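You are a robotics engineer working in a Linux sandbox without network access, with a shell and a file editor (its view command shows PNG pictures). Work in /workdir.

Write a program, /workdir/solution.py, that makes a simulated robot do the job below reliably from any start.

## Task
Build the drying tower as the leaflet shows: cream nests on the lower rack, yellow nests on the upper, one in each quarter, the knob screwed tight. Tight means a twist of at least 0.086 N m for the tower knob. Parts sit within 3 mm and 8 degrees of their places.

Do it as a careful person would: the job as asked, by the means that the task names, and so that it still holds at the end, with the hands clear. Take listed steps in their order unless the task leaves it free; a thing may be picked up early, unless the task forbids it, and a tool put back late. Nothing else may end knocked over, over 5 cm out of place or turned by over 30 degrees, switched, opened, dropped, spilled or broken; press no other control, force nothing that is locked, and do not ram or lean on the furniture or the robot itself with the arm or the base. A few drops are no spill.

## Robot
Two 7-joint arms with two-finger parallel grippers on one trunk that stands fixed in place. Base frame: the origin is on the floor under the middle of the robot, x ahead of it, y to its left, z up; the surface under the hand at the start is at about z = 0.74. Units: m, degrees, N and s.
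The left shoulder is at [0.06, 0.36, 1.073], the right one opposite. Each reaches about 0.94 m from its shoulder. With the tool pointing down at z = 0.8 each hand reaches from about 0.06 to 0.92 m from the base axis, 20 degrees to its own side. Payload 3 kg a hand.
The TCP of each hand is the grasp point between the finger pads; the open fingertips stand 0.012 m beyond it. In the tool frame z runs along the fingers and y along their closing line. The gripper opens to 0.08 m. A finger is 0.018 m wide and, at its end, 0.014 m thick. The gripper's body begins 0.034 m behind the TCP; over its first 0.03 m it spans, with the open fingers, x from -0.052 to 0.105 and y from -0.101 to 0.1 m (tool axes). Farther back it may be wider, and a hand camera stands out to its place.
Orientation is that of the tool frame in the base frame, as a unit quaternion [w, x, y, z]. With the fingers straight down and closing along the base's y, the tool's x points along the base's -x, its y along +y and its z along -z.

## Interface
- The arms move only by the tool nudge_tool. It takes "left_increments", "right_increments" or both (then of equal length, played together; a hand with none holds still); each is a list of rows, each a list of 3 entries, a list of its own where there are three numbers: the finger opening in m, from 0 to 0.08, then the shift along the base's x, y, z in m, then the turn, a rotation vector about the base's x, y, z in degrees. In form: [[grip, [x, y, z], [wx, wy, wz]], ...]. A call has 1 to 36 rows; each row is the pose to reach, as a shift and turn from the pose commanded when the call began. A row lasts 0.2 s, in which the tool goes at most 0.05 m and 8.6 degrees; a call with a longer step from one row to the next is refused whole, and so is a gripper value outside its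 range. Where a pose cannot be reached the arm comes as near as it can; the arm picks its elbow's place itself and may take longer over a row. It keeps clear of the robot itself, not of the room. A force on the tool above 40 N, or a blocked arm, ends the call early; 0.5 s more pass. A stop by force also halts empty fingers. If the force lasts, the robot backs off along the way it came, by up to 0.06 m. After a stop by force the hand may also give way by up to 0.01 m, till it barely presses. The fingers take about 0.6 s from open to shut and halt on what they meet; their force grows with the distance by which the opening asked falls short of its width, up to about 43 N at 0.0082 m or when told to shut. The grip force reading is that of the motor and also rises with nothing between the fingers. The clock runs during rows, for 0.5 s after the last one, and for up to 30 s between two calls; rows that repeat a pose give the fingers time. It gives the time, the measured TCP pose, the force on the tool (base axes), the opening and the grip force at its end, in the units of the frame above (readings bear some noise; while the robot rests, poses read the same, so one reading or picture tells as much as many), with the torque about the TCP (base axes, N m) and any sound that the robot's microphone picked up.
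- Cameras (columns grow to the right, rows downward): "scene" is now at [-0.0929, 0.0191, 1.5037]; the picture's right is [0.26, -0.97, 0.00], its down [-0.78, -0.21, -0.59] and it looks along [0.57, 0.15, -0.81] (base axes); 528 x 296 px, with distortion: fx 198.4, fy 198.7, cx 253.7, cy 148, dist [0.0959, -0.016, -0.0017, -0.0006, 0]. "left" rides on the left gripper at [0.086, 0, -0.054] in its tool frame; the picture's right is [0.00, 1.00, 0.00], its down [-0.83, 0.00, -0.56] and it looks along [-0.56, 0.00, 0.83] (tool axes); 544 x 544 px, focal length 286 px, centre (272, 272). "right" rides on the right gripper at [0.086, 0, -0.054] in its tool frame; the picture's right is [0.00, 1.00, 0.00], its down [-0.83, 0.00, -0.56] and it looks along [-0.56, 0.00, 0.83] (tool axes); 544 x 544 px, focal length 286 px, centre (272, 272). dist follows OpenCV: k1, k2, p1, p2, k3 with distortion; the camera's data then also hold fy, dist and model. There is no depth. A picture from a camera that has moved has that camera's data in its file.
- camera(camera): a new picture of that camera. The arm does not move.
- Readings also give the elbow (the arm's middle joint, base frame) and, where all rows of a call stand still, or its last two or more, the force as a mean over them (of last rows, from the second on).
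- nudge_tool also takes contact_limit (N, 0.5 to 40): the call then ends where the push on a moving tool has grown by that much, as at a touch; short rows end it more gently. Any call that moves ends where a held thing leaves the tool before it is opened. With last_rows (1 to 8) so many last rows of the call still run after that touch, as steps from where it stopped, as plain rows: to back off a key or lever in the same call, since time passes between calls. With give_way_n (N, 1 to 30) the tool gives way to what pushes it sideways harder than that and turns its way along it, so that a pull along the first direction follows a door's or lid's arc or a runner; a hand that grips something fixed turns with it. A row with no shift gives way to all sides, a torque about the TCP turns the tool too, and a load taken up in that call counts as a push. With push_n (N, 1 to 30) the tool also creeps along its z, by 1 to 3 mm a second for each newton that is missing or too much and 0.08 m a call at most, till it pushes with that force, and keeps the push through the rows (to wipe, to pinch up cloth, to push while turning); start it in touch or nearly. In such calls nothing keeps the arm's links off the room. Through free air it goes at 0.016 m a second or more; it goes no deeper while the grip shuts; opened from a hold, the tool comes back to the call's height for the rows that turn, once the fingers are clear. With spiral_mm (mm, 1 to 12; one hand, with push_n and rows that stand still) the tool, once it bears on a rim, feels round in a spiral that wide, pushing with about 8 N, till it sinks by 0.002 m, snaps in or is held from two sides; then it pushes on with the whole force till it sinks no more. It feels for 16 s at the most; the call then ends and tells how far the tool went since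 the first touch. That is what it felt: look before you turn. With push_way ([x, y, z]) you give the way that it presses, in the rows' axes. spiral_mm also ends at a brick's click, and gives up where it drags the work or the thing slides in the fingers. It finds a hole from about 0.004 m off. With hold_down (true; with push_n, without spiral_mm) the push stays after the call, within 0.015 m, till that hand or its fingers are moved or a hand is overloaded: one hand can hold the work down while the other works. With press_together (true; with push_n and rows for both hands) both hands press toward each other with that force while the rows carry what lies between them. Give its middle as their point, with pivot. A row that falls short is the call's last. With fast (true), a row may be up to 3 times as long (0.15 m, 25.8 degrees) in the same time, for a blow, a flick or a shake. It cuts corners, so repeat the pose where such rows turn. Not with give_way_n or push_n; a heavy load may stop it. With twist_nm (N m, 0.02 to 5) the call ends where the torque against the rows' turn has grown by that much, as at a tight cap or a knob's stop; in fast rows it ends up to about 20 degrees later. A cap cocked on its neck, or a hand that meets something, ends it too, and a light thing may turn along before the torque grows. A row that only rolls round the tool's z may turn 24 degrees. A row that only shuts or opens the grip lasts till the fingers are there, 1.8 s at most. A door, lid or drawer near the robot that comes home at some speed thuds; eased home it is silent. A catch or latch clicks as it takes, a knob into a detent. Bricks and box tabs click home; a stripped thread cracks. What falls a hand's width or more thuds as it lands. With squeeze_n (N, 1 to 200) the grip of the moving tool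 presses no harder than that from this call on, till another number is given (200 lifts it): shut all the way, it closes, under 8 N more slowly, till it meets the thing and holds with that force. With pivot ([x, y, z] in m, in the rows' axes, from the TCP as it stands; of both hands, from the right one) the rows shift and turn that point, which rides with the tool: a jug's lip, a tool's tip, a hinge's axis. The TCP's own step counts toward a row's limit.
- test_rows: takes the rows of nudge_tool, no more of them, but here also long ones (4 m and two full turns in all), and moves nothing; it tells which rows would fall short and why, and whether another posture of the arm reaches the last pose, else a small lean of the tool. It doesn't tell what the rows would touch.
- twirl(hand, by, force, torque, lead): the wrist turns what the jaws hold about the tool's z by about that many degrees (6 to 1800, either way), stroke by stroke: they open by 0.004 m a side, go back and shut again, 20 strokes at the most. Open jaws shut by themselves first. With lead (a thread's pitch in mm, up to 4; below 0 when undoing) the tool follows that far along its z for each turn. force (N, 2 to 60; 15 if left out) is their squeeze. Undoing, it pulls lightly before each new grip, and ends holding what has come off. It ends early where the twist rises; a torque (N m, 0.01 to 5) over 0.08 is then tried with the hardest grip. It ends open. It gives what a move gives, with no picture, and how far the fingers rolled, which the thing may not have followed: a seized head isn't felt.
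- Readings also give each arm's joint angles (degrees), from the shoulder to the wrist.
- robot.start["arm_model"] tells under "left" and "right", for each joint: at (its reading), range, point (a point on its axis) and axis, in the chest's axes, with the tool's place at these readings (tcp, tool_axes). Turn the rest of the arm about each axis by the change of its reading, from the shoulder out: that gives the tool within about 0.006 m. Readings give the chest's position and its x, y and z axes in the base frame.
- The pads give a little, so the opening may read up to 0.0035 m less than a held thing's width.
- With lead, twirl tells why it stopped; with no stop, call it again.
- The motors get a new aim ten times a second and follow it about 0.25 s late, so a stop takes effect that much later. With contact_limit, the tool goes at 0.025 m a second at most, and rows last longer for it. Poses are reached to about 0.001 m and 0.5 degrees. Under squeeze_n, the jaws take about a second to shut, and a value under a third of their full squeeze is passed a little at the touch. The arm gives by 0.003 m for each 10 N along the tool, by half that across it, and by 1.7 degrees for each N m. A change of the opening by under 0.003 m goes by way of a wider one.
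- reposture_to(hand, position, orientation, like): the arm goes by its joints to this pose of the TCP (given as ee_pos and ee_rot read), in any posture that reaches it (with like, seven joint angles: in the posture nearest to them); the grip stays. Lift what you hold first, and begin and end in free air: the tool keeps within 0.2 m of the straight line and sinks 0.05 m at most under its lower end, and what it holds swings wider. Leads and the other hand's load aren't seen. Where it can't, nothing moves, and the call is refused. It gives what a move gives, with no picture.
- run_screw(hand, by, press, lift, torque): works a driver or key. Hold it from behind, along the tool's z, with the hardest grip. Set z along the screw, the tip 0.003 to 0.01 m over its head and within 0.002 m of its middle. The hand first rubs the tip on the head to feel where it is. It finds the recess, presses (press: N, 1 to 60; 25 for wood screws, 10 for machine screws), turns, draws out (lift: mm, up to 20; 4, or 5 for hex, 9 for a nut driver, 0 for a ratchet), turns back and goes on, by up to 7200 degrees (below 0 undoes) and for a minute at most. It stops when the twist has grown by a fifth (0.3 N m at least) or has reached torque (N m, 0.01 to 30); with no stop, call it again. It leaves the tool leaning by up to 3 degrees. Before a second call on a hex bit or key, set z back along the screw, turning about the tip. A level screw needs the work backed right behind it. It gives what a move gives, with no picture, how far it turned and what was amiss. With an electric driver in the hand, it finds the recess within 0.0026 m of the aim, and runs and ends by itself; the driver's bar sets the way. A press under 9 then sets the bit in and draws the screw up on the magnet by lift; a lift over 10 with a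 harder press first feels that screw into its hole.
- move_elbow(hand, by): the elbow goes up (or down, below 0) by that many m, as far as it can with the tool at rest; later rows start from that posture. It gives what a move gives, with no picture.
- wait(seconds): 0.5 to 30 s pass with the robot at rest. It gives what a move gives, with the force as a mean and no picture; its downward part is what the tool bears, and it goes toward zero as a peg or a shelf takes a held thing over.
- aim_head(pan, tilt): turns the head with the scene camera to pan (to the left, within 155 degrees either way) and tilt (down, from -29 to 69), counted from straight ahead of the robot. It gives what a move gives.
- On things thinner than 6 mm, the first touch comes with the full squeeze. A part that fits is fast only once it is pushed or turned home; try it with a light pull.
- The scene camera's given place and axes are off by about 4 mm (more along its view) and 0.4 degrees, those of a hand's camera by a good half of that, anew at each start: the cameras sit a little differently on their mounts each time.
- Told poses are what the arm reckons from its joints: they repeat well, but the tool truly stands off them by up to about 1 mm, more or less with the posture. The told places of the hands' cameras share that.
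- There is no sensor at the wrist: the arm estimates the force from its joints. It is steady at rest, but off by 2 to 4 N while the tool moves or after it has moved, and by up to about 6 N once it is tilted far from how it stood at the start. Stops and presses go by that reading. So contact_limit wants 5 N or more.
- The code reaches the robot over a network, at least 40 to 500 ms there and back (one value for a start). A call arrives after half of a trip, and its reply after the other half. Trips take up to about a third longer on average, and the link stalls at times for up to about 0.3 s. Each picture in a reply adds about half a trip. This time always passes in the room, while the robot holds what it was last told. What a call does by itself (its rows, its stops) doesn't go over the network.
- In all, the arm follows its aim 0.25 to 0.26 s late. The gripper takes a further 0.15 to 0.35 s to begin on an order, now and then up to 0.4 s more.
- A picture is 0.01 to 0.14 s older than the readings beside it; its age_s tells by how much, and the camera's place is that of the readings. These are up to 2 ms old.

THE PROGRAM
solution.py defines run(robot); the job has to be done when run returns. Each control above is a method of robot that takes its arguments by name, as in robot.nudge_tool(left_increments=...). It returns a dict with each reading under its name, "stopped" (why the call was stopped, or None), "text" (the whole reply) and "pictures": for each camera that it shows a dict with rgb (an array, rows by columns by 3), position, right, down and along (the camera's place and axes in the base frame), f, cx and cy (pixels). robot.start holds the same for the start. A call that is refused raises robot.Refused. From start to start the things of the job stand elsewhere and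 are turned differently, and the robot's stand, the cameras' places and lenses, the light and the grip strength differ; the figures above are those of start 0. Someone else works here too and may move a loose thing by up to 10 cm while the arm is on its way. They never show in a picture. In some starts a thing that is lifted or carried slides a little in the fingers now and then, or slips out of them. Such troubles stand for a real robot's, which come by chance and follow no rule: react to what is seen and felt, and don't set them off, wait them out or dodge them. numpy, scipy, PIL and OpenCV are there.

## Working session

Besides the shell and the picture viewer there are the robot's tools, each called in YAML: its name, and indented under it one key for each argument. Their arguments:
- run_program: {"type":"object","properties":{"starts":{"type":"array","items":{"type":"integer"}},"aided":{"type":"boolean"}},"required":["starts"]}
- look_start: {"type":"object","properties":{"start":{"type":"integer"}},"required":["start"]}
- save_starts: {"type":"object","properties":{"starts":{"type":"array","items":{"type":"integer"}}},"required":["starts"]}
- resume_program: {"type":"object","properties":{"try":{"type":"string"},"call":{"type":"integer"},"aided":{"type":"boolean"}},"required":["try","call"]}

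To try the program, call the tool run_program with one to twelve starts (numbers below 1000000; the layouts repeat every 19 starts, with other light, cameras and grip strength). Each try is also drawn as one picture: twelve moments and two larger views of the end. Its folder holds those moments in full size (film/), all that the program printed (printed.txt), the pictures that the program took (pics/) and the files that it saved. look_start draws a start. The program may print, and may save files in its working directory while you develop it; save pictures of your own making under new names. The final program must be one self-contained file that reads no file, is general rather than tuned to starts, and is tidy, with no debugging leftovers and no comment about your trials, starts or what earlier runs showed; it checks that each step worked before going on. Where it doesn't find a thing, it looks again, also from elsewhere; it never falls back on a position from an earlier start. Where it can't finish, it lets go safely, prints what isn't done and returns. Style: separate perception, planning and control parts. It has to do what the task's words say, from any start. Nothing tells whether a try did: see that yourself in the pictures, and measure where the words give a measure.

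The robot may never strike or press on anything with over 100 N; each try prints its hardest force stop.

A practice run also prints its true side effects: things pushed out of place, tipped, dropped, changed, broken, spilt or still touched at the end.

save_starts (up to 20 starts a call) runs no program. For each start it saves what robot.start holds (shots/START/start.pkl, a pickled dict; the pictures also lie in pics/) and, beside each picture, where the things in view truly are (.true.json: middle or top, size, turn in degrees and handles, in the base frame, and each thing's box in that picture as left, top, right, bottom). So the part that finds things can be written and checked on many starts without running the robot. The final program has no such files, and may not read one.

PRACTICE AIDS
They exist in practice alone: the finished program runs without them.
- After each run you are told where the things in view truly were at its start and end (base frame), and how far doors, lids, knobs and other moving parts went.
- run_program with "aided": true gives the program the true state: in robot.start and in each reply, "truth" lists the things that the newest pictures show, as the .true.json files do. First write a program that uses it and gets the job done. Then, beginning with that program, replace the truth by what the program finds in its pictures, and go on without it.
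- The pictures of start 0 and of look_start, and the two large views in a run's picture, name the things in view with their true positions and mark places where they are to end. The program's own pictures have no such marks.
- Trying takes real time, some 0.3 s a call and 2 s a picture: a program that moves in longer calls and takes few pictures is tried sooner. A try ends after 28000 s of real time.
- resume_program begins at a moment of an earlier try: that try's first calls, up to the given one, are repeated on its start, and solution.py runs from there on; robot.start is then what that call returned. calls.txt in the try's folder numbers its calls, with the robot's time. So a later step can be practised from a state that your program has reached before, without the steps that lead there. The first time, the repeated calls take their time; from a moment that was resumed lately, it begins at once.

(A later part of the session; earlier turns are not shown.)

```bash
cd /workdir && cat dev/wrap.py dev/x_drop.py dev/replay.py dev/show.py dev/trace.py; ls runs | tail -15
```

```text
# ---------------- development wrapper ----------------
import pickle as _pk, builtins as _b, time as _t, traceback as _tb
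_LOG = []; _STATE = {'t': 0, 'n': 0}
def print(*a):
    with open('log.txt', 'a') as f: _b.print('[%d %.0fs]' % (_STATE['n'], _STATE['t']), *a, file=f)
class _Rec:
    def __init__(s, robot): s._r = robot; s.start = robot.start; s.Refused = robot.Refused; s._keep('start', {}, robot.start)
    def _keep(s, name, kw, r):
        q = {k: v for k, v in r.items() if k != 'pictures'}
        q['pictures'] = {c: {k: v for k, v in p.items() if k != 'rgb'} for c, p in (r.get('pictures') or {}).items()}
        _LOG.append((name, kw, q)); _STATE['n'] = len(_LOG) - 1; _STATE['t'] = r.get('time_s', _STATE['t'])
        if r.get('stopped') and 'as much as was asked' not in r['stopped']: print('STOPPED', name, r['stopped'])
    def __getattr__(s, name):
        def call(**kw):
            r = getattr(s._r, name)(**kw); s._keep(name, kw, r); return r
        return call
_run = run
def run(robot):
    t0 = _t.process_time()
    try: _run(_Rec(robot))
    except Exception: print(_tb.format_exc())
    finally: _pk.dump(_LOG, open('calls.pkl', 'wb'))
    L = open('log.txt').read().splitlines()
    _b.print('troubles', sum('Trouble:' in l for l in L), '|', L[-1][:150], '| cpu %.0f' % (_t.process_time() - t0))
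# development only: lets parts go at random moments of their carry, to practise the recovery
MAX_TROUBLES = 12
_DUE = {}
_play = Arm.play
def _dropping_play(self, poses, **options):
    if not _DUE:
        rng = np.random.default_rng(int(abs(sum(self.robot.start['left_ee_pos']) + sum(self.robot.start['right_ee_pos'])) * 1e4) + _SALT)
        for kind, n in _KINDS: _DUE[kind] = int(rng.uniform(2, n))
    kind = self.load and self.load.kind
    if kind in _DUE and not options and _DUE[kind] >= 0:
        if _DUE[kind] >= len(poses): _DUE[kind] -= len(poses)
        else:
            k = _DUE[kind]; _DUE[kind] = -1
            if k > 16: _play(self, poses[:k - 10]); poses = poses[k - 10:]; k = 10
            batch = np.vstack([poses, [poses[-1]] * 4])[:k + 3]
            turns = (orientation(batch) * self.rotation.inv()).as_rotvec(degrees=True)
            rows = [[0.0 if i < k else min(kind.width + 0.012, 0.08), s.tolist(), w.tolist()] for i, (s, w) in enumerate(zip(batch[:, :3] - self.pose[:3], turns))]
            self.call(self.robot.nudge_tool, **{f'{self.hand}_increments': rows})
            self.opening = rows[-1][0]; self.pause(3)
            print('INJECTED DROP', kind.name, self.pose.round(3))
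            self.load = None
            raise Trouble(f'the {kind.name} was let go')
    return _play(self, poses, **options)
Arm.play = _dropping_play
_SALT = 0
_KINDS = [(CREAM, 100), (SPACER, 26), (RACK, 55), (YELLOW, 100), (KNOB, 26)]
"""Offline replay: R = Replay(folder); feeds recorded replies to the current source."""
import pickle,glob,json,cv2,numpy as np,sys,builtins
SRC=''.join(open(f).read() for f in sorted(glob.glob('/workdir/src/[0-4]_*.py')))
exec(compile(SRC,'solution_src','exec'))
class End(BaseException): pass
class Replay:
    class Refused(Exception): pass
    def __init__(s,folder,upto=10**9):
        s.folder=folder; s.L=pickle.load(open(folder+'/calls.pkl','rb')); s.i=0; s.upto=upto
        files=[f for f in sorted(glob.glob(folder+'/pics/*.png'),key=lambda f:int(f.split('/')[-1].split('_')[0])) if not f.split('/')[-1].startswith('000_')]
        cams=[i for i,c in enumerate(s.L) if c[0]=='camera']
        s.pic=dict(zip(cams,files)); s.start=s.L[0][2]
    def reply(s,i):
        r=dict(s.L[i][2])
        if i in s.pic:
            (c,p),=r['pictures'].items(); r['pictures']={c:dict(p,rgb=cv2.imread(s.pic[i])[...,::-1].copy())}
        return r
    def last_move(s,i):
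        while 'time_s' not in s.L[i][2] or 'left_ee_pos' not in s.L[i][2]: i-=1
        return s.L[i][2]
    def view(s,i,lenses):
        r=s.reply(i); (c,p),=r['pictures'].items(); m=s.last_move(i)
        v=View(p,lenses[c],np.array(m[c+'_ee_pos']),m[c+'_grip_width']); v.truth=r.get('truth'); v.rgb=p['rgb']; v.hand=c; v.call=i; v.reading=m; return v
    def lenses(s):
        try: return {h:Lens(*x) for h,x in pickle.load(open(s.folder+'/lens.pkl','rb')).items()}
        except FileNotFoundError: pass
        L={'left':Lens(),'right':Lens()}; V=[s.view(i,L) for i in sorted(s.pic)[:12]]
        for h in L: calibrate([v for v in V[4:]+V[:4] if v.hand==h])
        pickle.dump({h:(l.mount,l.paint) for h,l in L.items()},open(s.folder+'/lens.pkl','wb')); return L
    def __getattr__(s,name):
        def call(**kw):
            s.i+=1
            if s.i>=len(s.L) or s.i>s.upto or s.L[s.i][0]!=name: builtins.print('END at',s.i,name); raise End
            return s.reply(s.i)
        return call
def kind_of(n):
    for k,w in((CREAM,'cream st'),(YELLOW,'yellow st'),(SPACER,'bamboo spacer'),(KNOB,'tower knob'),(FOOT,'tower foot'),(RACK,'pink mesh')):
        if w in n: return k
def true_parts(truth):
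    out=[]
    for t in truth or []:
        k=kind_of(t['name'])
        if k: c=np.array(t['centre']); out.append(Part(k,c-UP*(0.0555 if k is FOOT else k.height/2),turn(t['yaw'])))
    return out
def outline(im,part,view,col,sc=1):
    px=np.indices(view.clear.shape)[::-1].reshape(2,-1).T
    m=(off_colour(part,view,view.rays(px))<0).reshape(view.clear.shape).astype(np.uint8)
    for c in cv2.findContours(m,cv2.RETR_LIST,cv2.CHAIN_APPROX_NONE)[0]: cv2.polylines(im,[(c*sc+sc//2).astype(np.int32)],True,col,1)
"""show.py OUT word run:call ... : picture, shade of the kind, and fitted outline from the true place."""
import sys
exec(open('/workdir/dev/replay.py').read())
KN={k.name.split()[0]:k for k in KINDS}
rows=[]
for a in sys.argv[2:]:
    f,c,w=a.split(':'); c=int(c); kind=KN[w]; R=Replay('/workdir/runs/'+f); L=R.lenses(); c=max(j for j in R.pic if j<=c); v=R.view(c,L); T=true_parts(v.truth)
    if not [t for t in T if t.kind is kind]: print(a,'no truth'); t=None
    else: t=min((t for t in T if t.kind is kind),key=lambda t:np.linalg.norm(t.pos-v.tcp))
    im=v.rgb[...,::-1].copy(); sh=np.repeat((v.shade(kind)*255).astype(np.uint8)[...,None],3,2); txt=f'{a[4:]} {v.hand}'
    if t:
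        rod=[Part(ROD,at_height(q.pos,TABLE)) for q in T if q.kind is FOOT and apart(q.pos,t.pos)>.01]
        s=fit(t,v,covers=rod); outline(sh,s.part,v,(0,0,255)); txt+=' m%.2f s%.2f'%(s.match,s.seen)
        print(a,v.hand,v.tcp,'true',t.pos.round(3),'err',((s.part.pos-t.pos)*1000).round(1),'m%.2f s%.2f'%(s.match,s.seen),'paint',v.lens.paint.round(2))
    cv2.putText(im,txt,(3,18),0,.6,(0,255,255),2); rows.append(np.vstack([im,sh]))
im=np.hstack(rows); k=min(1,1800/im.shape[1]); cv2.imwrite(sys.argv[1],cv2.resize(im,None,fx=k,fy=k,interpolation=cv2.INTER_AREA))
import sys
exec(open('/workdir/dev/replay.py').read())
R=Replay('runs/'+sys.argv[1]); a,b=int(sys.argv[2]),int(sys.argv[3]); word=sys.argv[4] if len(sys.argv)>4 else None
for i in range(a,min(b+1,len(R.L))):
    n,kw,r=R.L[i]
    h=kw.get('camera') or kw.get('hand') or ('left' if 'left_increments' in kw else 'right')
    m=R.last_move(i); tcp=np.array(m[h+'_ee_pos']); rot=Rotation.from_quat(np.roll(m[h+'_ee_rot'],-1))
    s=f"{i} {n[:5]} {h[0]} "
    if n!='camera': s+=f"{tcp} yaw {yaw_of(rot.as_matrix()[:,1])-90:.1f} w {m[h+'_grip_width']:.4f} ff {m[h+'_finger_force']} F {m[h+'_force']} rows {len(kw.get(h+'_increments',[]))} {[(k,v) for k,v in kw.items() if 'incr' not in k]} {(r['stopped'] or '')[:60]}"
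    elif word:
        T=[t for t in r.get('truth',[]) if word in t['name']]
        if T:
            t=min(T,key=lambda t:np.linalg.norm(t['centre']-tcp)); s+=f"    truth {t['centre']} yaw {t['yaw']} tilt {t['tilt']} size {t['size']} in tool {(rot.inv().apply(t['centre']-tcp)*1000).round(1)}"
    print(s)
017_start34
017_start36
017_start47
018_start38
018_start39
018_start41
018_start42
018_start43
018_start45
018_start46
018_start48
018_start49
018_start51
018_start52
018_start54
```

```bash
cd /workdir && for s in 42 43; do echo "== $s"; grep -v "in hand\|seated \|mm down" runs/018_start$s/log.txt | cut -c1-330 | tail -32; done
```

```text
== 42
[442 931s] stock [('yel', 0.553, -0.186, 0.74), ('yel', 0.343, -0.192, 0.74), ('yel', 0.62, -0.269, 0.74), ('yel', 0.659, -0.136, 0.74), ('kno', 0.333, 0.112, 0.74)] ['rack']
[461 977s] stock [('yel', 0.553, -0.186, 0.74), ('yel', 0.343, -0.193, 0.74), ('yel', 0.62, -0.269, 0.74), ('yel', 0.659, -0.136, 0.74), ('kno', 0.333, 0.112, 0.74)] ['rack']
[461 977s] Trouble: no rack can be reached.
[471 1007s] stock [('yel', 0.343, -0.192, 0.74), ('yel', 0.553, -0.186, 0.74), ('yel', 0.659, -0.136, 0.74), ('yel', 0.621, -0.269, 0.74), ('kno', 0.333, 0.112, 0.74)] ['rack']
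[488 1046s] stock [('yel', 0.553, -0.186, 0.74), ('yel', 0.343, -0.192, 0.74), ('yel', 0.62, -0.269, 0.74), ('yel', 0.659, -0.136, 0.74), ('kno', 0.333, 0.112, 0.74)] ['rack']
[507 1092s] stock [('yel', 0.343, -0.192, 0.74), ('yel', 0.553, -0.186, 0.74), ('yel', 0.62, -0.269, 0.74), ('yel', 0.659, -0.136, 0.74), ('kno', 0.333, 0.112, 0.74)] ['rack']
[507 1092s] Trouble: no rack can be reached.
[517 1122s] stock [('yel', 0.553, -0.186, 0.74), ('yel', 0.343, -0.192, 0.74), ('yel', 0.659, -0.136, 0.74), ('yel', 0.621, -0.269, 0.74), ('kno', 0.333, 0.112, 0.74)] ['rack']
[534 1162s] stock [('yel', 0.553, -0.186, 0.74), ('yel', 0.343, -0.192, 0.74), ('yel', 0.621, -0.269, 0.74), ('yel', 0.659, -0.136, 0.74), ('kno', 0.333, 0.112, 0.74)] ['rack']
[553 1207s] stock [('yel', 0.553, -0.186, 0.74), ('yel', 0.343, -0.193, 0.74), ('yel', 0.621, -0.269, 0.74), ('yel', 0.659, -0.136, 0.74), ('kno', 0.333, 0.112, 0.74)] ['rack']
[553 1207s] Trouble: no rack can be reached.
[563 1238s] stock [('yel', 0.343, -0.192, 0.74), ('yel', 0.553, -0.186, 0.74), ('yel', 0.659, -0.136, 0.74), ('yel', 0.621, -0.269, 0.74), ('kno', 0.333, 0.112, 0.74)] ['rack']
[580 1278s] stock [('yel', 0.553, -0.186, 0.74), ('yel', 0.343, -0.192, 0.74), ('yel', 0.621, -0.269, 0.74), ('yel', 0.659, -0.136, 0.74), ('kno', 0.333, 0.112, 0.74)] ['rack']
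[599 1323s] stock [('yel', 0.553, -0.186, 0.74), ('yel', 0.344, -0.192, 0.74), ('yel', 0.621, -0.269, 0.74), ('yel', 0.659, -0.136, 0.74), ('kno', 0.333, 0.112, 0.74)] ['rack']
[599 1323s] Trouble: no rack can be reached.
[609 1353s] stock [('yel', 0.343, -0.192, 0.74), ('yel', 0.553, -0.185, 0.74), ('yel', 0.659, -0.136, 0.74), ('yel', 0.621, -0.269, 0.74), ('kno', 0.333, 0.112, 0.74)] ['rack']
[626 1393s] stock [('yel', 0.553, -0.185, 0.74), ('yel', 0.343, -0.192, 0.74), ('yel', 0.62, -0.269, 0.74), ('yel', 0.659, -0.136, 0.74), ('kno', 0.333, 0.112, 0.74)] ['rack']
[645 1437s] stock [('yel', 0.553, -0.185, 0.74), ('yel', 0.343, -0.192, 0.74), ('yel', 0.62, -0.269, 0.74), ('yel', 0.659, -0.136, 0.74), ('kno', 0.333, 0.112, 0.74)] ['rack']
[645 1437s] Trouble: no rack can be reached.
[655 1465s] stock [('yel', 0.343, -0.192, 0.74), ('yel', 0.553, -0.185, 0.74), ('yel', 0.659, -0.136, 0.74), ('yel', 0.621, -0.269, 0.74), ('kno', 0.333, 0.111, 0.74)] ['rack']
[672 1504s] stock [('yel', 0.553, -0.185, 0.74), ('yel', 0.343, -0.192, 0.74), ('yel', 0.62, -0.269, 0.74), ('yel', 0.659, -0.136, 0.74), ('kno', 0.333, 0.111, 0.74)] ['rack']
[691 1548s] stock [('yel', 0.553, -0.185, 0.74), ('yel', 0.343, -0.193, 0.74), ('yel', 0.62, -0.269, 0.74), ('yel', 0.659, -0.136, 0.74), ('kno', 0.333, 0.111, 0.74)] ['rack']
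[691 1548s] Trouble: no rack can be reached.
[701 1580s] stock [('yel', 0.343, -0.192, 0.74), ('yel', 0.553, -0.186, 0.74), ('yel', 0.658, -0.136, 0.74), ('yel', 0.621, -0.269, 0.74), ('kno', 0.333, 0.112, 0.74)] ['rack']
[718 1620s] stock [('yel', 0.553, -0.186, 0.74), ('yel', 0.343, -0.192, 0.74), ('yel', 0.621, -0.269, 0.74), ('yel', 0.659, -0.136, 0.74), ('kno', 0.333, 0.112, 0.74)] ['rack']
[737 1666s] stock [('yel', 0.553, -0.186, 0.74), ('yel', 0.343, -0.192, 0.74), ('yel', 0.621, -0.269, 0.74), ('yel', 0.659, -0.136, 0.74), ('kno', 0.333, 0.112, 0.74)] ['rack']
[737 1666s] Trouble: no rack can be reached.
[747 1698s] stock [('yel', 0.343, -0.192, 0.74), ('yel', 0.553, -0.185, 0.74), ('yel', 0.659, -0.136, 0.74), ('yel', 0.621, -0.269, 0.74), ('kno', 0.333, 0.112, 0.74)] ['rack']
[764 1738s] stock [('yel', 0.553, -0.185, 0.74), ('yel', 0.343, -0.192, 0.74), ('yel', 0.621, -0.27, 0.74), ('yel', 0.659, -0.136, 0.74), ('kno', 0.333, 0.112, 0.74)] ['rack']
[783 1785s] stock [('yel', 0.553, -0.185, 0.74), ('yel', 0.343, -0.192, 0.74), ('yel', 0.621, -0.27, 0.74), ('yel', 0.659, -0.136, 0.74), ('kno', 0.333, 0.112, 0.74)] ['rack']
[783 1785s] Trouble: no rack can be reached.
[784 1802s] Not done: rack, yellow nest, yellow nest, yellow nest, yellow nest, knob.
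== 43
[425 927s] stock [('yel', 0.511, -0.186, 0.74), ('yel', 0.819, -0.148, 0.74), ('yel', 0.677, -0.185, 0.74), ('yel', 0.593, -0.155, 0.74), ('kno', 0.495, 0.116, 0.74)] ['rack']
[444 976s] stock [('yel', 0.511, -0.186, 0.74), ('yel', 0.82, -0.148, 0.74), ('yel', 0.677, -0.185, 0.74), ('yel', 0.593, -0.155, 0.74), ('kno', 0.495, 0.115, 0.74)] ['rack']
[444 976s] Trouble: no rack can be reached.
[454 1009s] stock [('yel', 0.593, -0.155, 0.74), ('yel', 0.676, -0.185, 0.74), ('yel', 0.51, -0.185, 0.74), ('yel', 0.819, -0.148, 0.74), ('kno', 0.495, 0.116, 0.74)] ['rack']
[471 1051s] stock [('yel', 0.51, -0.186, 0.74), ('yel', 0.819, -0.148, 0.74), ('yel', 0.677, -0.186, 0.74), ('yel', 0.593, -0.155, 0.74), ('kno', 0.495, 0.116, 0.74)] ['rack']
[490 1100s] stock [('yel', 0.51, -0.186, 0.74), ('yel', 0.82, -0.148, 0.74), ('yel', 0.677, -0.186, 0.74), ('yel', 0.593, -0.155, 0.74), ('kno', 0.495, 0.115, 0.74)] ['rack']
[490 1100s] Trouble: no rack can be reached.
[500 1131s] stock [('yel', 0.51, -0.186, 0.74), ('yel', 0.593, -0.155, 0.74), ('yel', 0.676, -0.185, 0.74), ('yel', 0.819, -0.148, 0.74), ('kno', 0.495, 0.116, 0.74)] ['rack']
[517 1173s] stock [('yel', 0.51, -0.186, 0.74), ('yel', 0.819, -0.148, 0.74), ('yel', 0.677, -0.186, 0.74), ('yel', 0.593, -0.155, 0.74), ('kno', 0.495, 0.116, 0.74)] ['rack']
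[536 1221s] stock [('yel', 0.51, -0.186, 0.74), ('yel', 0.82, -0.148, 0.74), ('yel', 0.677, -0.186, 0.74), ('yel', 0.593, -0.155, 0.74), ('kno', 0.495, 0.115, 0.74)] ['rack']
[536 1221s] Trouble: no rack can be reached.
[546 1254s] stock [('yel', 0.593, -0.155, 0.74), ('yel', 0.676, -0.185, 0.74), ('yel', 0.51, -0.186, 0.74), ('yel', 0.819, -0.148, 0.74), ('kno', 0.494, 0.116, 0.74)] ['rack']
[563 1296s] stock [('yel', 0.511, -0.186, 0.74), ('yel', 0.819, -0.148, 0.74), ('yel', 0.677, -0.186, 0.74), ('yel', 0.593, -0.155, 0.74), ('kno', 0.495, 0.116, 0.74)] ['rack']
[582 1345s] stock [('yel', 0.511, -0.186, 0.74), ('yel', 0.82, -0.148, 0.74), ('yel', 0.677, -0.186, 0.74), ('yel', 0.593, -0.155, 0.74), ('kno', 0.495, 0.115, 0.74)] ['rack']
[582 1345s] Trouble: no rack can be reached.
[592 1378s] stock [('yel', 0.593, -0.155, 0.74), ('yel', 0.677, -0.185, 0.74), ('yel', 0.51, -0.185, 0.74), ('yel', 0.819, -0.148, 0.74), ('kno', 0.494, 0.117, 0.74)] ['rack']
[609 1420s] stock [('yel', 0.51, -0.186, 0.74), ('yel', 0.819, -0.148, 0.74), ('yel', 0.677, -0.185, 0.74), ('yel', 0.593, -0.155, 0.74), ('kno', 0.495, 0.116, 0.74)] ['rack']
[628 1468s] stock [('yel', 0.51, -0.186, 0.74), ('yel', 0.82, -0.148, 0.74), ('yel', 0.677, -0.185, 0.74), ('yel', 0.593, -0.155, 0.74), ('kno', 0.495, 0.115, 0.74)] ['rack']
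[628 1468s] Trouble: no rack can be reached.
[638 1498s] stock [('yel', 0.676, -0.185, 0.74), ('yel', 0.593, -0.155, 0.74), ('yel', 0.51, -0.186, 0.74), ('yel', 0.819, -0.148, 0.74), ('kno', 0.494, 0.116, 0.74)] ['rack']
[655 1540s] stock [('yel', 0.511, -0.186, 0.74), ('yel', 0.819, -0.148, 0.74), ('yel', 0.593, -0.155, 0.74), ('yel', 0.677, -0.185, 0.74), ('kno', 0.495, 0.116, 0.74)] ['rack']
[674 1587s] stock [('yel', 0.511, -0.186, 0.74), ('yel', 0.82, -0.148, 0.74), ('yel', 0.677, -0.185, 0.74), ('yel', 0.593, -0.155, 0.74), ('kno', 0.495, 0.115, 0.74)] ['rack']
[674 1587s] Trouble: no rack can be reached.
[684 1619s] stock [('yel', 0.51, -0.185, 0.74), ('yel', 0.677, -0.185, 0.74), ('yel', 0.593, -0.155, 0.74), ('yel', 0.819, -0.148, 0.74), ('kno', 0.495, 0.116, 0.74)] ['rack']
[701 1662s] stock [('yel', 0.51, -0.186, 0.74), ('yel', 0.819, -0.148, 0.74), ('yel', 0.677, -0.185, 0.74), ('yel', 0.593, -0.155, 0.74), ('kno', 0.495, 0.116, 0.74)] ['rack']
[720 1711s] stock [('yel', 0.51, -0.186, 0.74), ('yel', 0.82, -0.148, 0.74), ('yel', 0.677, -0.185, 0.74), ('yel', 0.593, -0.155, 0.74), ('kno', 0.495, 0.115, 0.74)] ['rack']
[720 1711s] Trouble: no rack can be reached.
[730 1746s] stock [('yel', 0.677, -0.185, 0.74), ('yel', 0.594, -0.155, 0.74), ('yel', 0.51, -0.185, 0.74), ('yel', 0.819, -0.148, 0.74), ('kno', 0.495, 0.116, 0.74)] ['rack']
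[747 1788s] stock [('yel', 0.51, -0.186, 0.74), ('yel', 0.819, -0.148, 0.74), ('yel', 0.677, -0.185, 0.74), ('yel', 0.594, -0.155, 0.74), ('kno', 0.496, 0.116, 0.74)] ['rack']
[766 1838s] stock [('yel', 0.51, -0.186, 0.74), ('yel', 0.82, -0.148, 0.74), ('yel', 0.677, -0.185, 0.74), ('yel', 0.594, -0.155, 0.74), ('kno', 0.495, 0.115, 0.74)] ['rack']
[766 1838s] Trouble: no rack can be reached.
[767 1856s] Not done: rack, yellow nest, yellow nest, yellow nest, yellow nest, knob.
```

```bash
cd /workdir && for s in 54 45; do echo "== $s"; grep -v "in hand\|seated \|mm down\|mm from" runs/018_start$s/log.txt | cut -c1-260 | sed 's/stock.*\] \[/stock lost [/' ; done
```

```text
== 54
[32 71s] stock [('rac', 0.742, 0.277, 0.74), ('rac', 0.523, 0.24, 0.74), ('cre', 0.569, -0.318, 0.74), ('cre', 0.84, -0.285, 0.74), ('cre', 0.475, -0.171, 0.74), ('cre', 0.727, -0.206, 0.74), ('yel', 0.739, -0.31, 0.74), ('yel', 0.586, -0.223, 0.74), ('yel', 0
[46 115s] INJECTED DROP rack [ 6.1800e-01 -3.6000e-02  8.9100e-01 -4.5028e+01 -4.4000e-02]
[46 115s] Trouble: the rack was let go.
[58 140s] stock [('rac', 0.742, 0.277, 0.74), ('cre', 0.569, -0.318, 0.74), ('cre', 0.84, -0.286, 0.74), ('cre', 0.474, -0.171, 0.74), ('cre', 0.728, -0.205, 0.74), ('yel', 0.739, -0.31, 0.74), ('yel', 0.586, -0.223, 0.74), ('yel', 0.661, -0.355, 0.74), ('yel'
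[63 158s] fallen rack [0.582 0.078 0.87 ] (array([0.5938, 0.0319, 0.8071]), array([-0.23,  0.59,  0.77]))
[63 158s] Moving a rack aside.
[73 182s] STOPPED nudge_tool stopped in row 10 (right hand): the held thing left the tool; the commanded pose is now the measured one
[74 183s] Trouble: the rack slipped out of the fingers.
[88 210s] stock [('rac', 0.742, 0.277, 0.74), ('rac', 0.524, 0.163, 0.74), ('cre', 0.569, -0.318, 0.74), ('cre', 0.839, -0.285, 0.74), ('cre', 0.727, -0.205, 0.74), ('cre', 0.474, -0.171, 0.74), ('yel', 0.739, -0.31, 0.74), ('yel', 0.586, -0.223, 0.74), ('yel'
[162 343s] INJECTED DROP cream nest [ 5.80000e-01 -0.00000e+00  8.10000e-01  1.35695e+02 -6.30000e-02]
[162 343s] Trouble: the cream nest was let go.
[175 369s] stock [('rac', 0.741, 0.277, 0.74), ('cre', 0.569, -0.318, 0.74), ('cre', 0.84, -0.286, 0.74), ('yel', 0.739, -0.31, 0.74), ('yel', 0.661, -0.355, 0.74), ('yel', 0.586, -0.223, 0.74), ('yel', 0.743, -0.039, 0.74), ('spa', 0.468, 0.008, 0.74), ('kno'
[257 537s] Bringing a cream nest nearer.
[292 599s] Bringing a cream nest nearer.
[327 663s] Bringing a cream nest nearer.
[362 727s] Bringing a cream nest nearer.
[398 792s] Bringing a cream nest nearer.
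[432 856s] Bringing a cream nest nearer.
[467 920s] Bringing a cream nest nearer.
[535 1040s] Moving a yellow nest aside.
[608 1178s] INJECTED DROP yellow nest [ 6.5600e-01  1.0000e-03  8.9200e-01  4.0133e+01 -7.9000e-02]
[608 1178s] Trouble: the yellow nest was let go.
[620 1202s] stock lost []
[634 1234s] Bringing a yellow nest nearer.
[737 1431s] STOPPED nudge_tool stopped in row 1 (right hand): the held thing left the tool; the commanded pose is now the measured one
[790 1538s] INJECTED DROP knob [ 0.617 -0.038  0.88  10.327  0.124]
[790 1538s] Trouble: the knob was let go.
[801 1560s] stock lost ['knob']
[805 1571s] fallen knob [ 0.621 -0.036  0.859] None
[814 1599s] fallen knob [0.479 0.622 0.773] None
[818 1614s] fallen knob [0.447 0.575 0.824] None
[837 1657s] stock lost ['knob']
[841 1673s] fallen knob [ 0.617 -0.037  0.864] (array([ 0.6168, -0.0326,  0.8586]), array([ 0.51,  0.86, -0.06]))
[873 1926s] STOPPED twirl the twist at the wrist rose to the torque asked for
[879 1937s] The tower is built and its knob is tight.
== 45
[35 79s] stock [('rac', 0.418, 0.223, 0.74), ('rac', 0.654, 0.141, 0.74), ('cre', 0.692, -0.281, 0.74), ('cre', 0.508, 0.032, 0.74), ('cre', 0.463, -0.052, 0.74), ('cre', 0.53, -0.341, 0.74), ('yel', 0.44, -0.384, 0.74), ('yel', 0.503, -0.227, 0.74), ('yel', 0
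[35 79s] Moving the foot to where both hands can work on it.
[67 155s] INJECTED DROP rack [ 6.3400e-01 -4.3000e-02  8.9100e-01 -4.4517e+01  1.4900e-01]
[67 155s] Trouble: the rack was let go.
[79 178s] stock [('rac', 0.418, 0.223, 0.74), ('cre', 0.692, -0.281, 0.74), ('cre', 0.53, -0.341, 0.74), ('cre', 0.508, 0.031, 0.74), ('cre', 0.462, -0.053, 0.74), ('yel', 0.611, -0.355, 0.74), ('yel', 0.44, -0.384, 0.74), ('yel', 0.502, -0.227, 0.74), ('yel',
[85 196s] fallen rack [0.6   0.057 0.853] (array([0.6419, 0.0143, 0.7681]), array([0.03, 0.19, 0.98]))
[85 196s] Moving a rack aside.
[115 257s] stock [('rac', 0.418, 0.223, 0.74), ('rac', 0.63, 0.129, 0.74), ('cre', 0.692, -0.28, 0.74), ('cre', 0.509, 0.031, 0.74), ('cre', 0.53, -0.341, 0.74), ('cre', 0.463, -0.053, 0.74), ('yel', 0.44, -0.384, 0.74), ('yel', 0.611, -0.355, 0.74), ('yel', 0
[169 362s] INJECTED DROP cream nest [  0.528  -0.341   0.806 160.077  -0.226]
[169 362s] Trouble: the cream nest was let go.
[182 391s] stock [('rac', 0.418, 0.223, 0.74), ('cre', 0.529, -0.341, 0.74), ('cre', 0.508, 0.031, 0.74), ('cre', 0.462, -0.053, 0.74), ('yel', 0.611, -0.355, 0.74), ('yel', 0.44, -0.384, 0.74), ('yel', 0.502, -0.227, 0.74), ('yel', 0.364, -0.039, 0.74), ('spa
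[288 607s] INJECTED DROP spacer [ 3.7700e-01  3.7000e-02  9.0400e-01  6.9956e+01 -2.5400e-01]
[288 607s] Trouble: the spacer was let go.
[298 628s] stock [('rac', 0.418, 0.223, 0.74), ('yel', 0.611, -0.355, 0.74), ('yel', 0.44, -0.385, 0.74), ('yel', 0.503, -0.227, 0.74), ('yel', 0.365, -0.039, 0.74), ('kno', 0.423, -0.234, 0.74), ('cre', 0.667, -0.117, 0.768), ('cre', 0.668, -0.044, 0.768), ('
[304 648s] fallen spacer [0.408 0.11  0.758] (array([0.408 , 0.1078, 0.7488]), array([-0.21, -0.93,  0.3 ]))
[333 727s] Trouble: no spacer can be reached.
[346 754s] stock [('rac', 0.418, 0.223, 0.74), ('yel', 0.611, -0.355, 0.74), ('yel', 0.44, -0.384, 0.74), ('yel', 0.503, -0.227, 0.74), ('yel', 0.365, -0.039, 0.74), ('kno', 0.423, -0.234, 0.74), ('cre', 0.666, -0.118, 0.768), ('cre', 0.668, -0.044, 0.768), ('
[352 774s] fallen spacer [0.408 0.11  0.758] (array([0.4078, 0.1077, 0.7484]), array([-0.21, -0.93,  0.29]))
[383 857s] Trouble: no spacer can be reached.
[396 886s] stock [('rac', 0.418, 0.223, 0.74), ('yel', 0.611, -0.356, 0.74), ('yel', 0.44, -0.384, 0.74), ('yel', 0.503, -0.227, 0.74), ('yel', 0.365, -0.039, 0.74), ('kno', 0.423, -0.234, 0.74), ('cre', 0.667, -0.118, 0.768), ('cre', 0.668, -0.044, 0.768), ('
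[402 906s] fallen spacer [0.408 0.11  0.758] (array([0.4077, 0.1077, 0.7485]), array([-0.21, -0.93,  0.29]))
[433 988s] Trouble: no spacer can be reached.
[446 1017s] stock [('rac', 0.418, 0.223, 0.74), ('yel', 0.611, -0.356, 0.74), ('yel', 0.44, -0.384, 0.74), ('yel', 0.503, -0.227, 0.74), ('yel', 0.365, -0.039, 0.74), ('kno', 0.423, -0.234, 0.74), ('cre', 0.667, -0.118, 0.768), ('cre', 0.668, -0.044, 0.768), (
[452 1037s] fallen spacer [0.408 0.11  0.758] (array([0.4079, 0.1078, 0.7486]), array([-0.21, -0.94,  0.28]))
[483 1118s] Trouble: no spacer can be reached.
[496 1147s] stock [('rac', 0.418, 0.223, 0.74), ('yel', 0.44, -0.384, 0.74), ('yel', 0.61, -0.356, 0.74), ('yel', 0.502, -0.227, 0.74), ('yel', 0.364, -0.039, 0.74), ('kno', 0.423, -0.234, 0.74), ('cre', 0.666, -0.118, 0.768), ('cre', 0.668, -0.044, 0.768), ('
[502 1167s] fallen spacer [0.408 0.11  0.758] (array([0.4079, 0.1078, 0.7488]), array([-0.22, -0.93,  0.31]))
[533 1249s] Trouble: no spacer can be reached.
[546 1278s] stock [('rac', 0.418, 0.223, 0.74), ('yel', 0.61, -0.356, 0.74), ('yel', 0.44, -0.384, 0.74), ('yel', 0.502, -0.227, 0.74), ('yel', 0.364, -0.039, 0.74), ('kno', 0.423, -0.234, 0.74), ('cre', 0.666, -0.118, 0.768), ('cre', 0.668, -0.044, 0.768), ('
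[552 1297s] fallen spacer [0.408 0.11  0.758] (array([0.4076, 0.1115, 0.7534]), array([-0.21, -0.98,  0.03]))
[581 1372s] Moving a spacer aside.
[611 1434s] stock [('rac', 0.418, 0.223, 0.74), ('yel', 0.61, -0.355, 0.74), ('yel', 0.44, -0.384, 0.74), ('yel', 0.503, -0.227, 0.74), ('yel', 0.365, -0.039, 0.74), ('spa', 0.409, 0.059, 0.74), ('kno', 0.423, -0.234, 0.74), ('cre', 0.666, -0.117, 0.768), ('cr
[715 1649s] INJECTED DROP yellow nest [ 0.669 -0.044  0.863 43.794 -0.362]
[715 1649s] Trouble: the yellow nest was let go.
[727 1674s] stock lost []
[798 1820s] INJECTED DROP knob [ 0.63  -0.08   0.881 69.89  -0.572]
[798 1820s] Trouble: the knob was let go.
[809 1843s] stock lost ['knob']
[817 1867s] fallen knob [ 0.635 -0.08   0.855] (array([ 0.6281, -0.0803,  0.8632]), array([0., 0., 1.]))
[849 2119s] STOPPED twirl the twist at the wrist rose to the torque asked for
[856 2132s] The tower is built and its knob is tight.
```

```bash
cd /workdir && for s in 49 46; do echo "== $s"; grep -v "in hand\|seated \|mm down\|mm from" runs/018_start$s/log.txt | cut -c1-260 | sed 's/stock.*\] \[/stock lost [/' | head -60; done; cat dev/mock.py dev/mockdrop.py | head -220
```

```text
== 49
[34 75s] stock [('rac', 0.585, 0.37, 0.74), ('rac', 0.37, 0.382, 0.74), ('cre', 0.651, -0.26, 0.74), ('cre', 0.473, -0.285, 0.74), ('cre', 0.622, -0.063, 0.74), ('cre', 0.361, -0.151, 0.74), ('yel', 0.369, -0.256, 0.74), ('yel', 0.448, -0.106, 0.74), ('yel', 0
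[132 288s] INJECTED DROP cream nest [ 5.95000e-01 -4.00000e-02  8.50000e-01 -1.98529e+02  1.80000e-02]
[132 288s] Trouble: the cream nest was let go.
[143 313s] stock [('rac', 0.37, 0.381, 0.74), ('cre', 0.611, -0.053, 0.74), ('yel', 0.328, 0.147, 0.74), ('yel', 0.415, 0.056, 0.74), ('yel', 0.369, -0.255, 0.74), ('yel', 0.448, -0.105, 0.74), ('spa', 0.427, 0.166, 0.74), ('kno', 0.398, -0.032, 0.74), ('cre',
[195 431s] INJECTED DROP spacer [  0.549   0.064   0.904 -59.746   0.099]
[195 431s] Trouble: the spacer was let go.
[205 452s] stock lost ['spacer']
[211 468s] fallen spacer [0.549 0.063 0.799] (array([0.55  , 0.0634, 0.8001]), array([0., 0., 1.]))
[211 468s] Moving a yellow nest aside.
[239 525s] Bringing a rack nearer.
[241 530s] INJECTED DROP rack [  0.405   0.386   0.812 -50.237  12.025]
[241 530s] Trouble: the rack was let go.
[253 555s] stock lost []
[310 661s] INJECTED DROP yellow nest [ 0.588  0.103  0.892 50.055  0.408]
[310 661s] Trouble: the yellow nest was let go.
[322 687s] stock lost []
[336 722s] Bringing a yellow nest nearer.
[337 726s] STOPPED nudge_tool stopped in row 17 (left hand): the held thing left the tool; the commanded pose is now the measured one
[338 727s] Trouble: the yellow nest slipped out of the fingers.
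[352 755s] stock lost []
[449 938s] INJECTED DROP knob [ 5.1900e-01  4.4000e-02  8.9700e-01  6.0101e+01 -3.1300e-01]
[449 938s] Trouble: the knob was let go.
[461 960s] stock lost ['knob']
[466 974s] fallen knob [0.591 0.077 0.87 ] None
[482 1008s] stock lost ['knob']
[501 1055s] stock lost ['knob']
[508 1081s] fallen knob [0.362 0.685 0.795] None
[513 1098s] fallen knob [0.365 0.635 0.86 ] None
[569 1223s] Trouble: no knob can be reached.
[580 1245s] stock lost ['knob']
[598 1286s] stock lost ['knob']
[617 1329s] stock lost ['knob']
[624 1355s] fallen knob [0.359 0.678 0.807] None
[629 1371s] fallen knob [0.348 0.624 0.868] None
[660 1450s] Trouble: no knob can be reached.
[672 1476s] stock lost ['knob']
[679 1495s] fallen knob [0.482 0.069 0.766] None
[697 1537s] stock lost ['knob']
[716 1580s] stock lost ['knob']
[723 1608s] fallen knob [0.362 0.695 0.785] None
[730 1631s] fallen knob [0.35  0.645 0.84 ] None
[755 1691s] Trouble: no knob can be reached.
[768 1717s] stock lost ['knob']
[773 1732s] fallen knob [0.582 0.082 0.87 ] None
[783 1756s] fallen knob [0.476 0.059 0.775] None
[803 1804s] stock lost ['knob']
[822 1847s] stock lost ['knob']
[829 1875s] fallen knob [0.342 0.62  0.87 ] None
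[858 1951s] Trouble: no knob can be reached.
[870 1977s] stock lost ['knob']
[889 2021s] stock lost ['knob']
[908 2064s] stock lost ['knob']
[915 2094s] fallen knob [0.361 0.679 0.806] None
[920 2112s] fallen knob [0.35  0.625 0.867] None
[949 2183s] Trouble: no knob can be reached.
[961 2209s] stock lost ['knob']
[966 2223s] fallen knob [0.582 0.082 0.87 ] None
[972 2238s] fallen knob [0.483 0.069 0.764] None
[991 2285s] stock lost ['knob']
[1010 2329s] stock lost ['knob']
== 46
[31 71s] stock [('rac', 0.794, 0.204, 0.74), ('rac', 0.581, 0.25, 0.74), ('cre', 0.712, -0.26, 0.74), ('cre', 0.63, -0.363, 0.74), ('cre', 0.485, -0.143, 0.74), ('cre', 0.774, -0.03, 0.74), ('yel', 0.647, -0.162, 0.74), ('yel', 0.529, -0.243, 0.74), ('yel', 0.
[31 71s] Moving a cream nest aside.
[46 121s] INJECTED DROP cream nest [  0.749  -0.125   0.806 -90.314  12.098]
[46 121s] Trouble: the cream nest was let go.
[58 147s] stock [('rac', 0.581, 0.25, 0.74), ('rac', 0.794, 0.204, 0.74), ('cre', 0.712, -0.259, 0.74), ('cre', 0.746, -0.128, 0.74), ('cre', 0.485, -0.143, 0.74), ('cre', 0.631, -0.362, 0.74), ('yel', 0.529, -0.243, 0.74), ('yel', 0.648, -0.162, 0.74), ('yel'
[72 178s] INJECTED DROP rack [ 6.0100e-01  1.4300e-01  8.9100e-01 -4.2964e+01  4.2000e-02]
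[72 178s] Trouble: the rack was let go.
[84 203s] stock [('rac', 0.589, 0.2, 0.74), ('rac', 0.794, 0.204, 0.74), ('cre', 0.712, -0.259, 0.74), ('cre', 0.745, -0.128, 0.74), ('cre', 0.63, -0.362, 0.74), ('cre', 0.485, -0.143, 0.74), ('yel', 0.529, -0.243, 0.74), ('yel', 0.647, -0.162, 0.74), ('yel', 
[192 411s] Trouble: the spacer is not where it was.
[202 432s] stock [('rac', 0.794, 0.204, 0.74), ('yel', 0.529, -0.243, 0.74), ('yel', 0.647, -0.162, 0.74), ('yel', 0.783, -0.197, 0.74), ('yel', 0.905, -0.301, 0.74), ('kno', 0.635, -0.277, 0.74), ('cre', 0.667, -0.04, 0.768), ('cre', 0.593, -0.039, 0.768), ('
[207 448s] fallen spacer [ 0.482 -0.154  0.766] (array([ 0.4847, -0.1533,  0.7565]), array([0., 0., 1.]))
[242 529s] INJECTED DROP spacer [ 6.0600e-01 -2.7000e-02  9.0400e-01  8.0022e+01  4.8400e-01]
[242 529s] Trouble: the spacer was let go.
[252 550s] stock [('rac', 0.794, 0.204, 0.74), ('yel', 0.529, -0.243, 0.74), ('yel', 0.648, -0.162, 0.74), ('yel', 0.783, -0.197, 0.74), ('yel', 0.906, -0.3, 0.74), ('kno', 0.635, -0.277, 0.74), ('cre', 0.667, -0.04, 0.768), ('cre', 0.593, -0.039, 0.768), ('cr
[260 578s] fallen spacer [ 0.56  -0.077  0.76 ] None
[264 588s] fallen spacer [ 0.508 -0.091  0.834] None
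[283 630s] stock [('rac', 0.794, 0.204, 0.74), ('yel', 0.529, -0.243, 0.74), ('yel', 0.648, -0.163, 0.74), ('yel', 0.782, -0.198, 0.74), ('yel', 0.906, -0.3, 0.74), ('kno', 0.635, -0.278, 0.74), ('cre', 0.666, -0.04, 0.768), ('cre', 0.593, -0.039, 0.768), ('cr
[292 667s] fallen spacer [ 0.559 -0.078  0.768] None
[308 705s] stock [('rac', 0.794, 0.204, 0.74), ('yel', 0.529, -0.243, 0.74), ('yel', 0.648, -0.163, 0.74), ('yel', 0.782, -0.198, 0.74), ('yel', 0.905, -0.3, 0.74), ('kno', 0.635, -0.278, 0.74), ('cre', 0.593, -0.039, 0.768), ('cre', 0.666, -0.04, 0.768), ('cr
[315 745s] fallen spacer [ 0.559 -0.078  0.766] (array([ 0.5611, -0.0767,  0.7575]), array([0., 0., 1.]))
[435 972s] INJECTED DROP yellow nest [ 0.648 -0.154  0.884 62.93   0.315]
[435 972s] Trouble: the yellow nest was let go.
[445 992s] stock lost []
[506 1119s] Bringing a yellow nest nearer.
[542 1187s] INJECTED DROP knob [ 0.634 -0.277  0.897 80.022  0.323]
[542 1187s] Trouble: the knob was let go.
[554 1213s] stock lost ['knob']
[558 1224s] fallen knob [ 0.634 -0.278  0.763] (array([ 0.6344, -0.2769,  0.7564]), array([0., 0., 1.]))
[621 1531s] STOPPED twirl the twist at the wrist rose to the torque asked for
[628 1543s] The tower is built and its knob is tight.
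"""A kinematic stand-in for the robot with flat-shaded pictures, to catch logic errors offline."""
import sys,time,traceback
exec(open('/workdir/dev/replay.py').read())
PAINT=np.array([80,120,95.])
def col(r,b,g=110): return g*np.array([np.exp(r)*PAINT[0]/PAINT[1],1,np.exp(b)*PAINT[2]/PAINT[1]])
COL={FOOT:col(.55,-.1,70),RACK:col(1.0,.6,45),CREAM:col(.26,-.03,190),YELLOW:col(.45,-1.4,170),SPACER:col(-.05,-.5,130),KNOB:col(1.3,0,50),ROD:col(.42,.25,120),'wood':col(.55,-.1,80)}
rng0=np.random.default_rng(0); TEX=cv2.GaussianBlur(rng0.normal(size=(1000,1200)).astype(np.float32),(0,0),1.5); TEX/=TEX.std()
def hit(part,o,d,r,z0,z1):
    A=part.rot.as_matrix(); o=(o-part.pos)@A; d=d@A
    a=(d[:,:2]**2).sum(1)+1e-12; b=d[:,:2]@o[:2]; c=o[:2]@o[:2]-r*r; D=b*b-a*c; q=np.sqrt(np.maximum(D,0))
    dz=np.where(abs(d[:,2])<1e-9,1e-9,d[:,2]); u,v=(z0-o[2])/dz,(z1-o[2])/dz
    t0=np.maximum((-b-q)/a,np.minimum(u,v)); t1=np.minimum((-b+q)/a,np.maximum(u,v))
    return np.where((D>0)&(t1>t0)&(t0>0),t0,np.inf),o,d
class Mock:
    class Refused(Exception): pass
    def __init__(s,start,seed=0,hook=None):
        st=pickle.load(open(f'/workdir/shots/{start}/start.pkl','rb')); s.rng=np.random.default_rng(seed); s.hook=hook
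        T={}
        for f in glob.glob(f'/workdir/shots/{start}/pics/*.true.json'):
            j=json.load(open(f))
            for t in (j if isinstance(j,list) else j['things']): T[(t['name'],*np.round(t['centre'],2))]=t
        s.parts=true_parts(T.values())
        for p in s.parts: p.pos[2]=TABLE
        s.p={h:np.array(st[h+'_ee_pos']) for h in SIDE}; s.r={h:FINGERS_DOWN for h in SIDE}; s.w={h:.08 for h in SIDE}; s.yaw={h:0. for h in SIDE}
        s.held={h:None for h in SIDE}; s.t=0; s.n=0; s.start=s.reply(); s.turns=0
    @property
    def foot(s): return next(p for p in s.parts if p.kind is FOOT)
    def reply(s,stopped=None):
        r={'time_s':s.t,'stopped':stopped,'text':'','pictures':{}}; s.n+=1
        for h in SIDE:
            y=yaw_of(s.r[h].as_matrix()[:,1])-90; s.yaw[h]+=wrap(y-s.yaw[h])
            r.update({h+'_ee_pos':s.p[h].tolist(),h+'_ee_rot':np.roll(s.r[h].as_quat(),1).tolist(),h+'_grip_width':s.w[h],h+'_force':[0,0,0],
                      h+'_joint angles':easy_joints(h,np.r_[s.p[h],s.yaw[h],0]).tolist()})
        return r
    def floor(s,p):
        z=TABLE
        for q in s.parts:
            if q is p or any(q is (x and x[0]) for x in s.held.values()) or q.pos[2]>p.pos[2]+.006: continue
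            d=apart(p.pos,q.pos)
            if d<.006 and q.kind not in NESTS: z=max(z,q.pos[2]+q.kind.height)
            elif q.kind is RACK and d<RACK_INSIDE: z=max(z,q.pos[2]+RACK_FLOOR)
        return z
    def drop(s,h):
        p=s.held[h][0]; s.held[h]=None; mid=p.pos+p.rot.apply(UP)*p.kind.height/2; ax=p.rot.apply(UP)
        if p.kind is FOOT: p.pos[2]=TABLE; return
        if p.tilt>90 and p.kind is not KNOB: q=flipped(p); p.pos,p.rot=q.pos,q.rot
        if p.tilt<25: p.rot=turn(p.yaw); p.pos=at_height(mid,p.pos[2]); p.pos[2]=s.floor(p)
        elif p.tilt>150: p.rot=turn(p.yaw)*Rotation.from_rotvec([np.pi,0,0]); p.pos=at_height(mid,TABLE+p.kind.height)
        else: s.lay(p,mid,yaw_of(ax))
        if apart(p.pos,s.foot.pos)<.006:
            p.pos[:2]=s.foot.xy
            if p.kind is KNOB: p.pos[2]=ROD_TIP-.007; s.turns=0
        elif p.kind in NESTS: p.pos[:2]+=s.rng.normal(size=2)*.0007
    def lay(s,p,xy,yaw,base=TABLE):
        p.rot=turn(yaw)*Rotation.from_rotvec([0,np.pi/2,0]); p.pos=at_height(xy,base+p.kind.radius)-p.rot.apply(UP)*p.kind.height/2
    def nudge_tool(s,left_increments=None,right_increments=None,contact_limit=None,**k):
        h='left' if left_increments else 'right'; rows=left_increments or right_increments
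        assert 1<=len(rows)<=36
        p0,r0=s.p[h].copy(),s.r[h]; pp,pr=np.zeros(3),Rotation.identity()
        for g,d,w in rows:
            R=Rotation.from_rotvec(w,degrees=True)
            if np.linalg.norm(d-pp)>.0501 or np.degrees((R*pr.inv()).magnitude())>8.61 or not 0<=g<=.08: raise s.Refused('row steps farther')
            pp,pr=np.array(d),R
        for g,d,w in rows:
            s.t+=.2; s.p[h]=p0+d; s.r[h]=Rotation.from_rotvec(w,degrees=True)*r0; s.yaw[h]+=wrap(yaw_of(s.r[h].as_matrix()[:,1])-90-s.yaw[h])
            if s.held[h] and g>0: s.drop(h)
            if g==0 and not s.held[h]:
                c=[(np.linalg.norm(p.pos+p.rot.apply(UP)*(p.kind.grip_z if p.tilt<30 else p.kind.height/2)-s.p[h]),i) for i,p in enumerate(s.parts)]; dd,i=min(c)
                if dd<.02 and s.w[h]>.01:
                    p=s.parts[i]; b=s.r[h].inv(); rel=b.apply(p.pos-s.p[h]); rel[1]=0; s.held[h]=(p,rel,b*p.rot); s.w[h]=p.kind.width
                else: s.w[h]=0
            elif g>0: s.w[h]=g
            if s.held[h]:
                p,rel,rr=s.held[h]; p.pos=s.p[h]+s.r[h].apply(rel); p.rot=s.r[h]*rr
                if s.hook and s.hook(s,h,p): s.w[h]=0; return s.reply('the held thing left the tool')
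        s.t+=.7; return s.reply()
    def reposture_to(s,hand,position,orientation,like):
        s.p[hand]=np.array(position); s.r[hand]=Rotation.from_quat(np.roll(orientation,-1)); s.t+=4
        s.yaw[hand]=bearing(hand,s.p[hand])+SIDE[hand]*like[6]; return s.reply()
    def test_rows(s,**k): return {'text':'all rows are reached','stopped':None}
    def twirl(s,hand,by,force,torque=None,lead=None):
        if s.held[hand]: s.drop(hand)
        k=next(p for p in s.parts if p.kind is KNOB); s.turns+=1; s.t+=60; s.w[hand]=.042
        if apart(k.pos,s.foot.pos)<.006 and s.turns>=3: k.pos[2]=s.floor(k); return s.reply('the twist at the wrist rose to the torque asked for')
        return s.reply()
    def camera(s,camera):
        h=camera; A=s.r[h].as_matrix(); o=s.p[h]+A@[.086,0,-.054]; al=np.array([-.56,0,.83]); al/=np.linalg.norm(al)
        ax=np.array([A@[0,1,0],A@[-al[2],0,al[0]],A@al]); px=np.indices((544,544))[::-1].reshape(2,-1).T
        d=np.c_[(px-271.5)/286,np.ones(len(px))]@ax; t=np.where(d[:,2]<-1e-3,(TABLE-o[2])/np.minimum(d[:,2],-1e-3),9); q=o+d*t[:,None]
        on=(q[:,0]>.22)&(q[:,0]<.98)&(q[:,1]>-.42)&(q[:,1]<1.)
        tex=cv2.remap(TEX,((q[:,1]+.5)*750).astype(np.float32).reshape(544,544),(q[:,0]*750).astype(np.float32).reshape(544,544),cv2.INTER_LINEAR).ravel()
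        im=np.where(on[:,None],PAINT*(1+.06*tex[:,None]),col(.62,-.05,50))
        for p in s.parts+[Part(ROD,s.foot.pos)]:
            m=p.pos+p.rot.apply(UP)*p.kind.height/2-o; rr=np.hypot(p.kind.radius,p.kind.height/2)
            idx=np.flatnonzero((d@m)**2>(m@m-rr*rr)*(d*d).sum(1))
            if not len(idx): continue
            def put(tt,c):
                k=tt<t[idx]; t[idx[k]]=tt[k]; im[idx[k]]=c
            if p.kind is RACK:
                tt,oo,dd=hit(p,o,d[idx],.09,0,.02); X=lambda z:oo+dd*((z-oo[2])/dd[:,2])[:,None]
                lo,hi,sp=X(RACK_FLOOR),X(.02),X(SPOKE_TOP); inside=(np.hypot(*hi[:,:2].T)<RACK_INSIDE)
                mesh=inside&(np.hypot(*lo[:,:2].T)<RACK_INSIDE)&(np.maximum(np.minimum(lo,sp),-np.maximum(lo,sp))[:,:2].min(1)>SPOKE_HALF_WIDTH)
                tf=(RACK_FLOOR-oo[2])/dd[:,2]; put(np.where(mesh,tf,np.inf),COL[RACK]); put(np.where(mesh,np.inf,np.where(inside,tf,tt)),COL['wood'])
                put(hit(p,o,d[idx],HUB_RADIUS,0,.02)[0],COL['wood'])
            else:
                for cyl in p.kind.body: put(hit(p,o,d[idx],*cyl)[0],COL[p.kind])
        rgb=np.clip(im.reshape(544,544,3),0,255).astype(np.uint8); s.last=rgb; s.t+=.5
        return dict(s.reply(),pictures={h:dict(rgb=rgb,position=o,right=ax[0],down=ax[1],along=ax[2],f=286,cx=272,cy=272)})
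    def verdict(s):
        f=s.foot; R=sorted((p for p in s.parts if p.kind is RACK),key=lambda p:p.pos[2]); e=[]
        for p in s.parts:
            if p.kind in NESTS:
                r=R[p.kind is YELLOW]; a=yaw_of(p.xy-f.xy); a+=wrap(r.yaw+45-a,90); e.append(np.linalg.norm(p.pos-at_height(f.xy+NEST_CIRCLE*heading(a),r.pos[2]+RACK_FLOOR))*1000)
        return 'nests max %.1f'%max(e),[(p.kind.name[:3],round(float(p.pos[2]),3)) for p in s.parts if p.kind not in NESTS and apart(p.pos,f.pos)<.003]
def calibrate(views): views[0].lens.paint=measure_paint(views); return 0
def go(start,hook=None,quiet=('   in hand','stock','seated','The cream nest lies','The yellow nest lies'),setup=None):
    global print
    M=Mock(start,hook=hook); t0=time.time()
    if setup: setup(M)
    def print(*a):
        if not str(a[0]).startswith(quiet): builtins.print('  [%d %.0fs]'%(M.n,M.t),*a,flush=True)
    try: run(M)
    except Exception: traceback.print_exc()
    builtins.print(start,len(M.parts),M.verdict(),'%.0fs'%(time.time()-t0),flush=True); return M
if __name__=='__main__':
    for a in sys.argv[1:]: go(int(a))
"""mockdrop.py start:kind:how ... : the first such part that is carried falls."""
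exec(open('/workdir/dev/mock.py').read().split("if __name__")[0])
for a in sys.argv[1:]:
    st,w,how=a.split(':'); kind={k.name.split()[0]:k for k in KINDS}[w]; done=[]; rng=np.random.default_rng(int(st))
    def hook(M,h,p):
        d=apart(p.pos,M.foot.pos)
        if done or p.kind is not kind or p.pos[2]<.78: return False
        if how in('deck','rod') and d>(.003 if how=='rod' else .06): return False
        if how=='rod' and p.pos[2]>ROD_TIP-.004: return False
        done.append(1)
        if how in('rod','flat'): M.drop(h); return True
        M.held[h]=None
        if how=='lie': M.lay(p,p.pos,rng.uniform(0,360))
        if how=='deck': M.lay(p,p.pos,rng.uniform(0,360),max(q.pos[2] for q in M.parts if q.kind is RACK)+.0205)
        if how=='inv': p.rot=tip(0,180); p.pos=at_height(p.pos,TABLE+p.kind.height)
        if how=='tilt': p.rot=tip(rng.uniform(0,360),20)*turn(33); p.pos[2]+=TABLE-p.span[0]
        builtins.print('   DROP',p.middle.round(4),p.axis.round(2)); return True
    builtins.print('==',a); go(int(st),hook,quiet=('   in hand','stock','seated','A cream nest lies','A yellow nest lies','The rack went','The spacer went','The knob went'))
```

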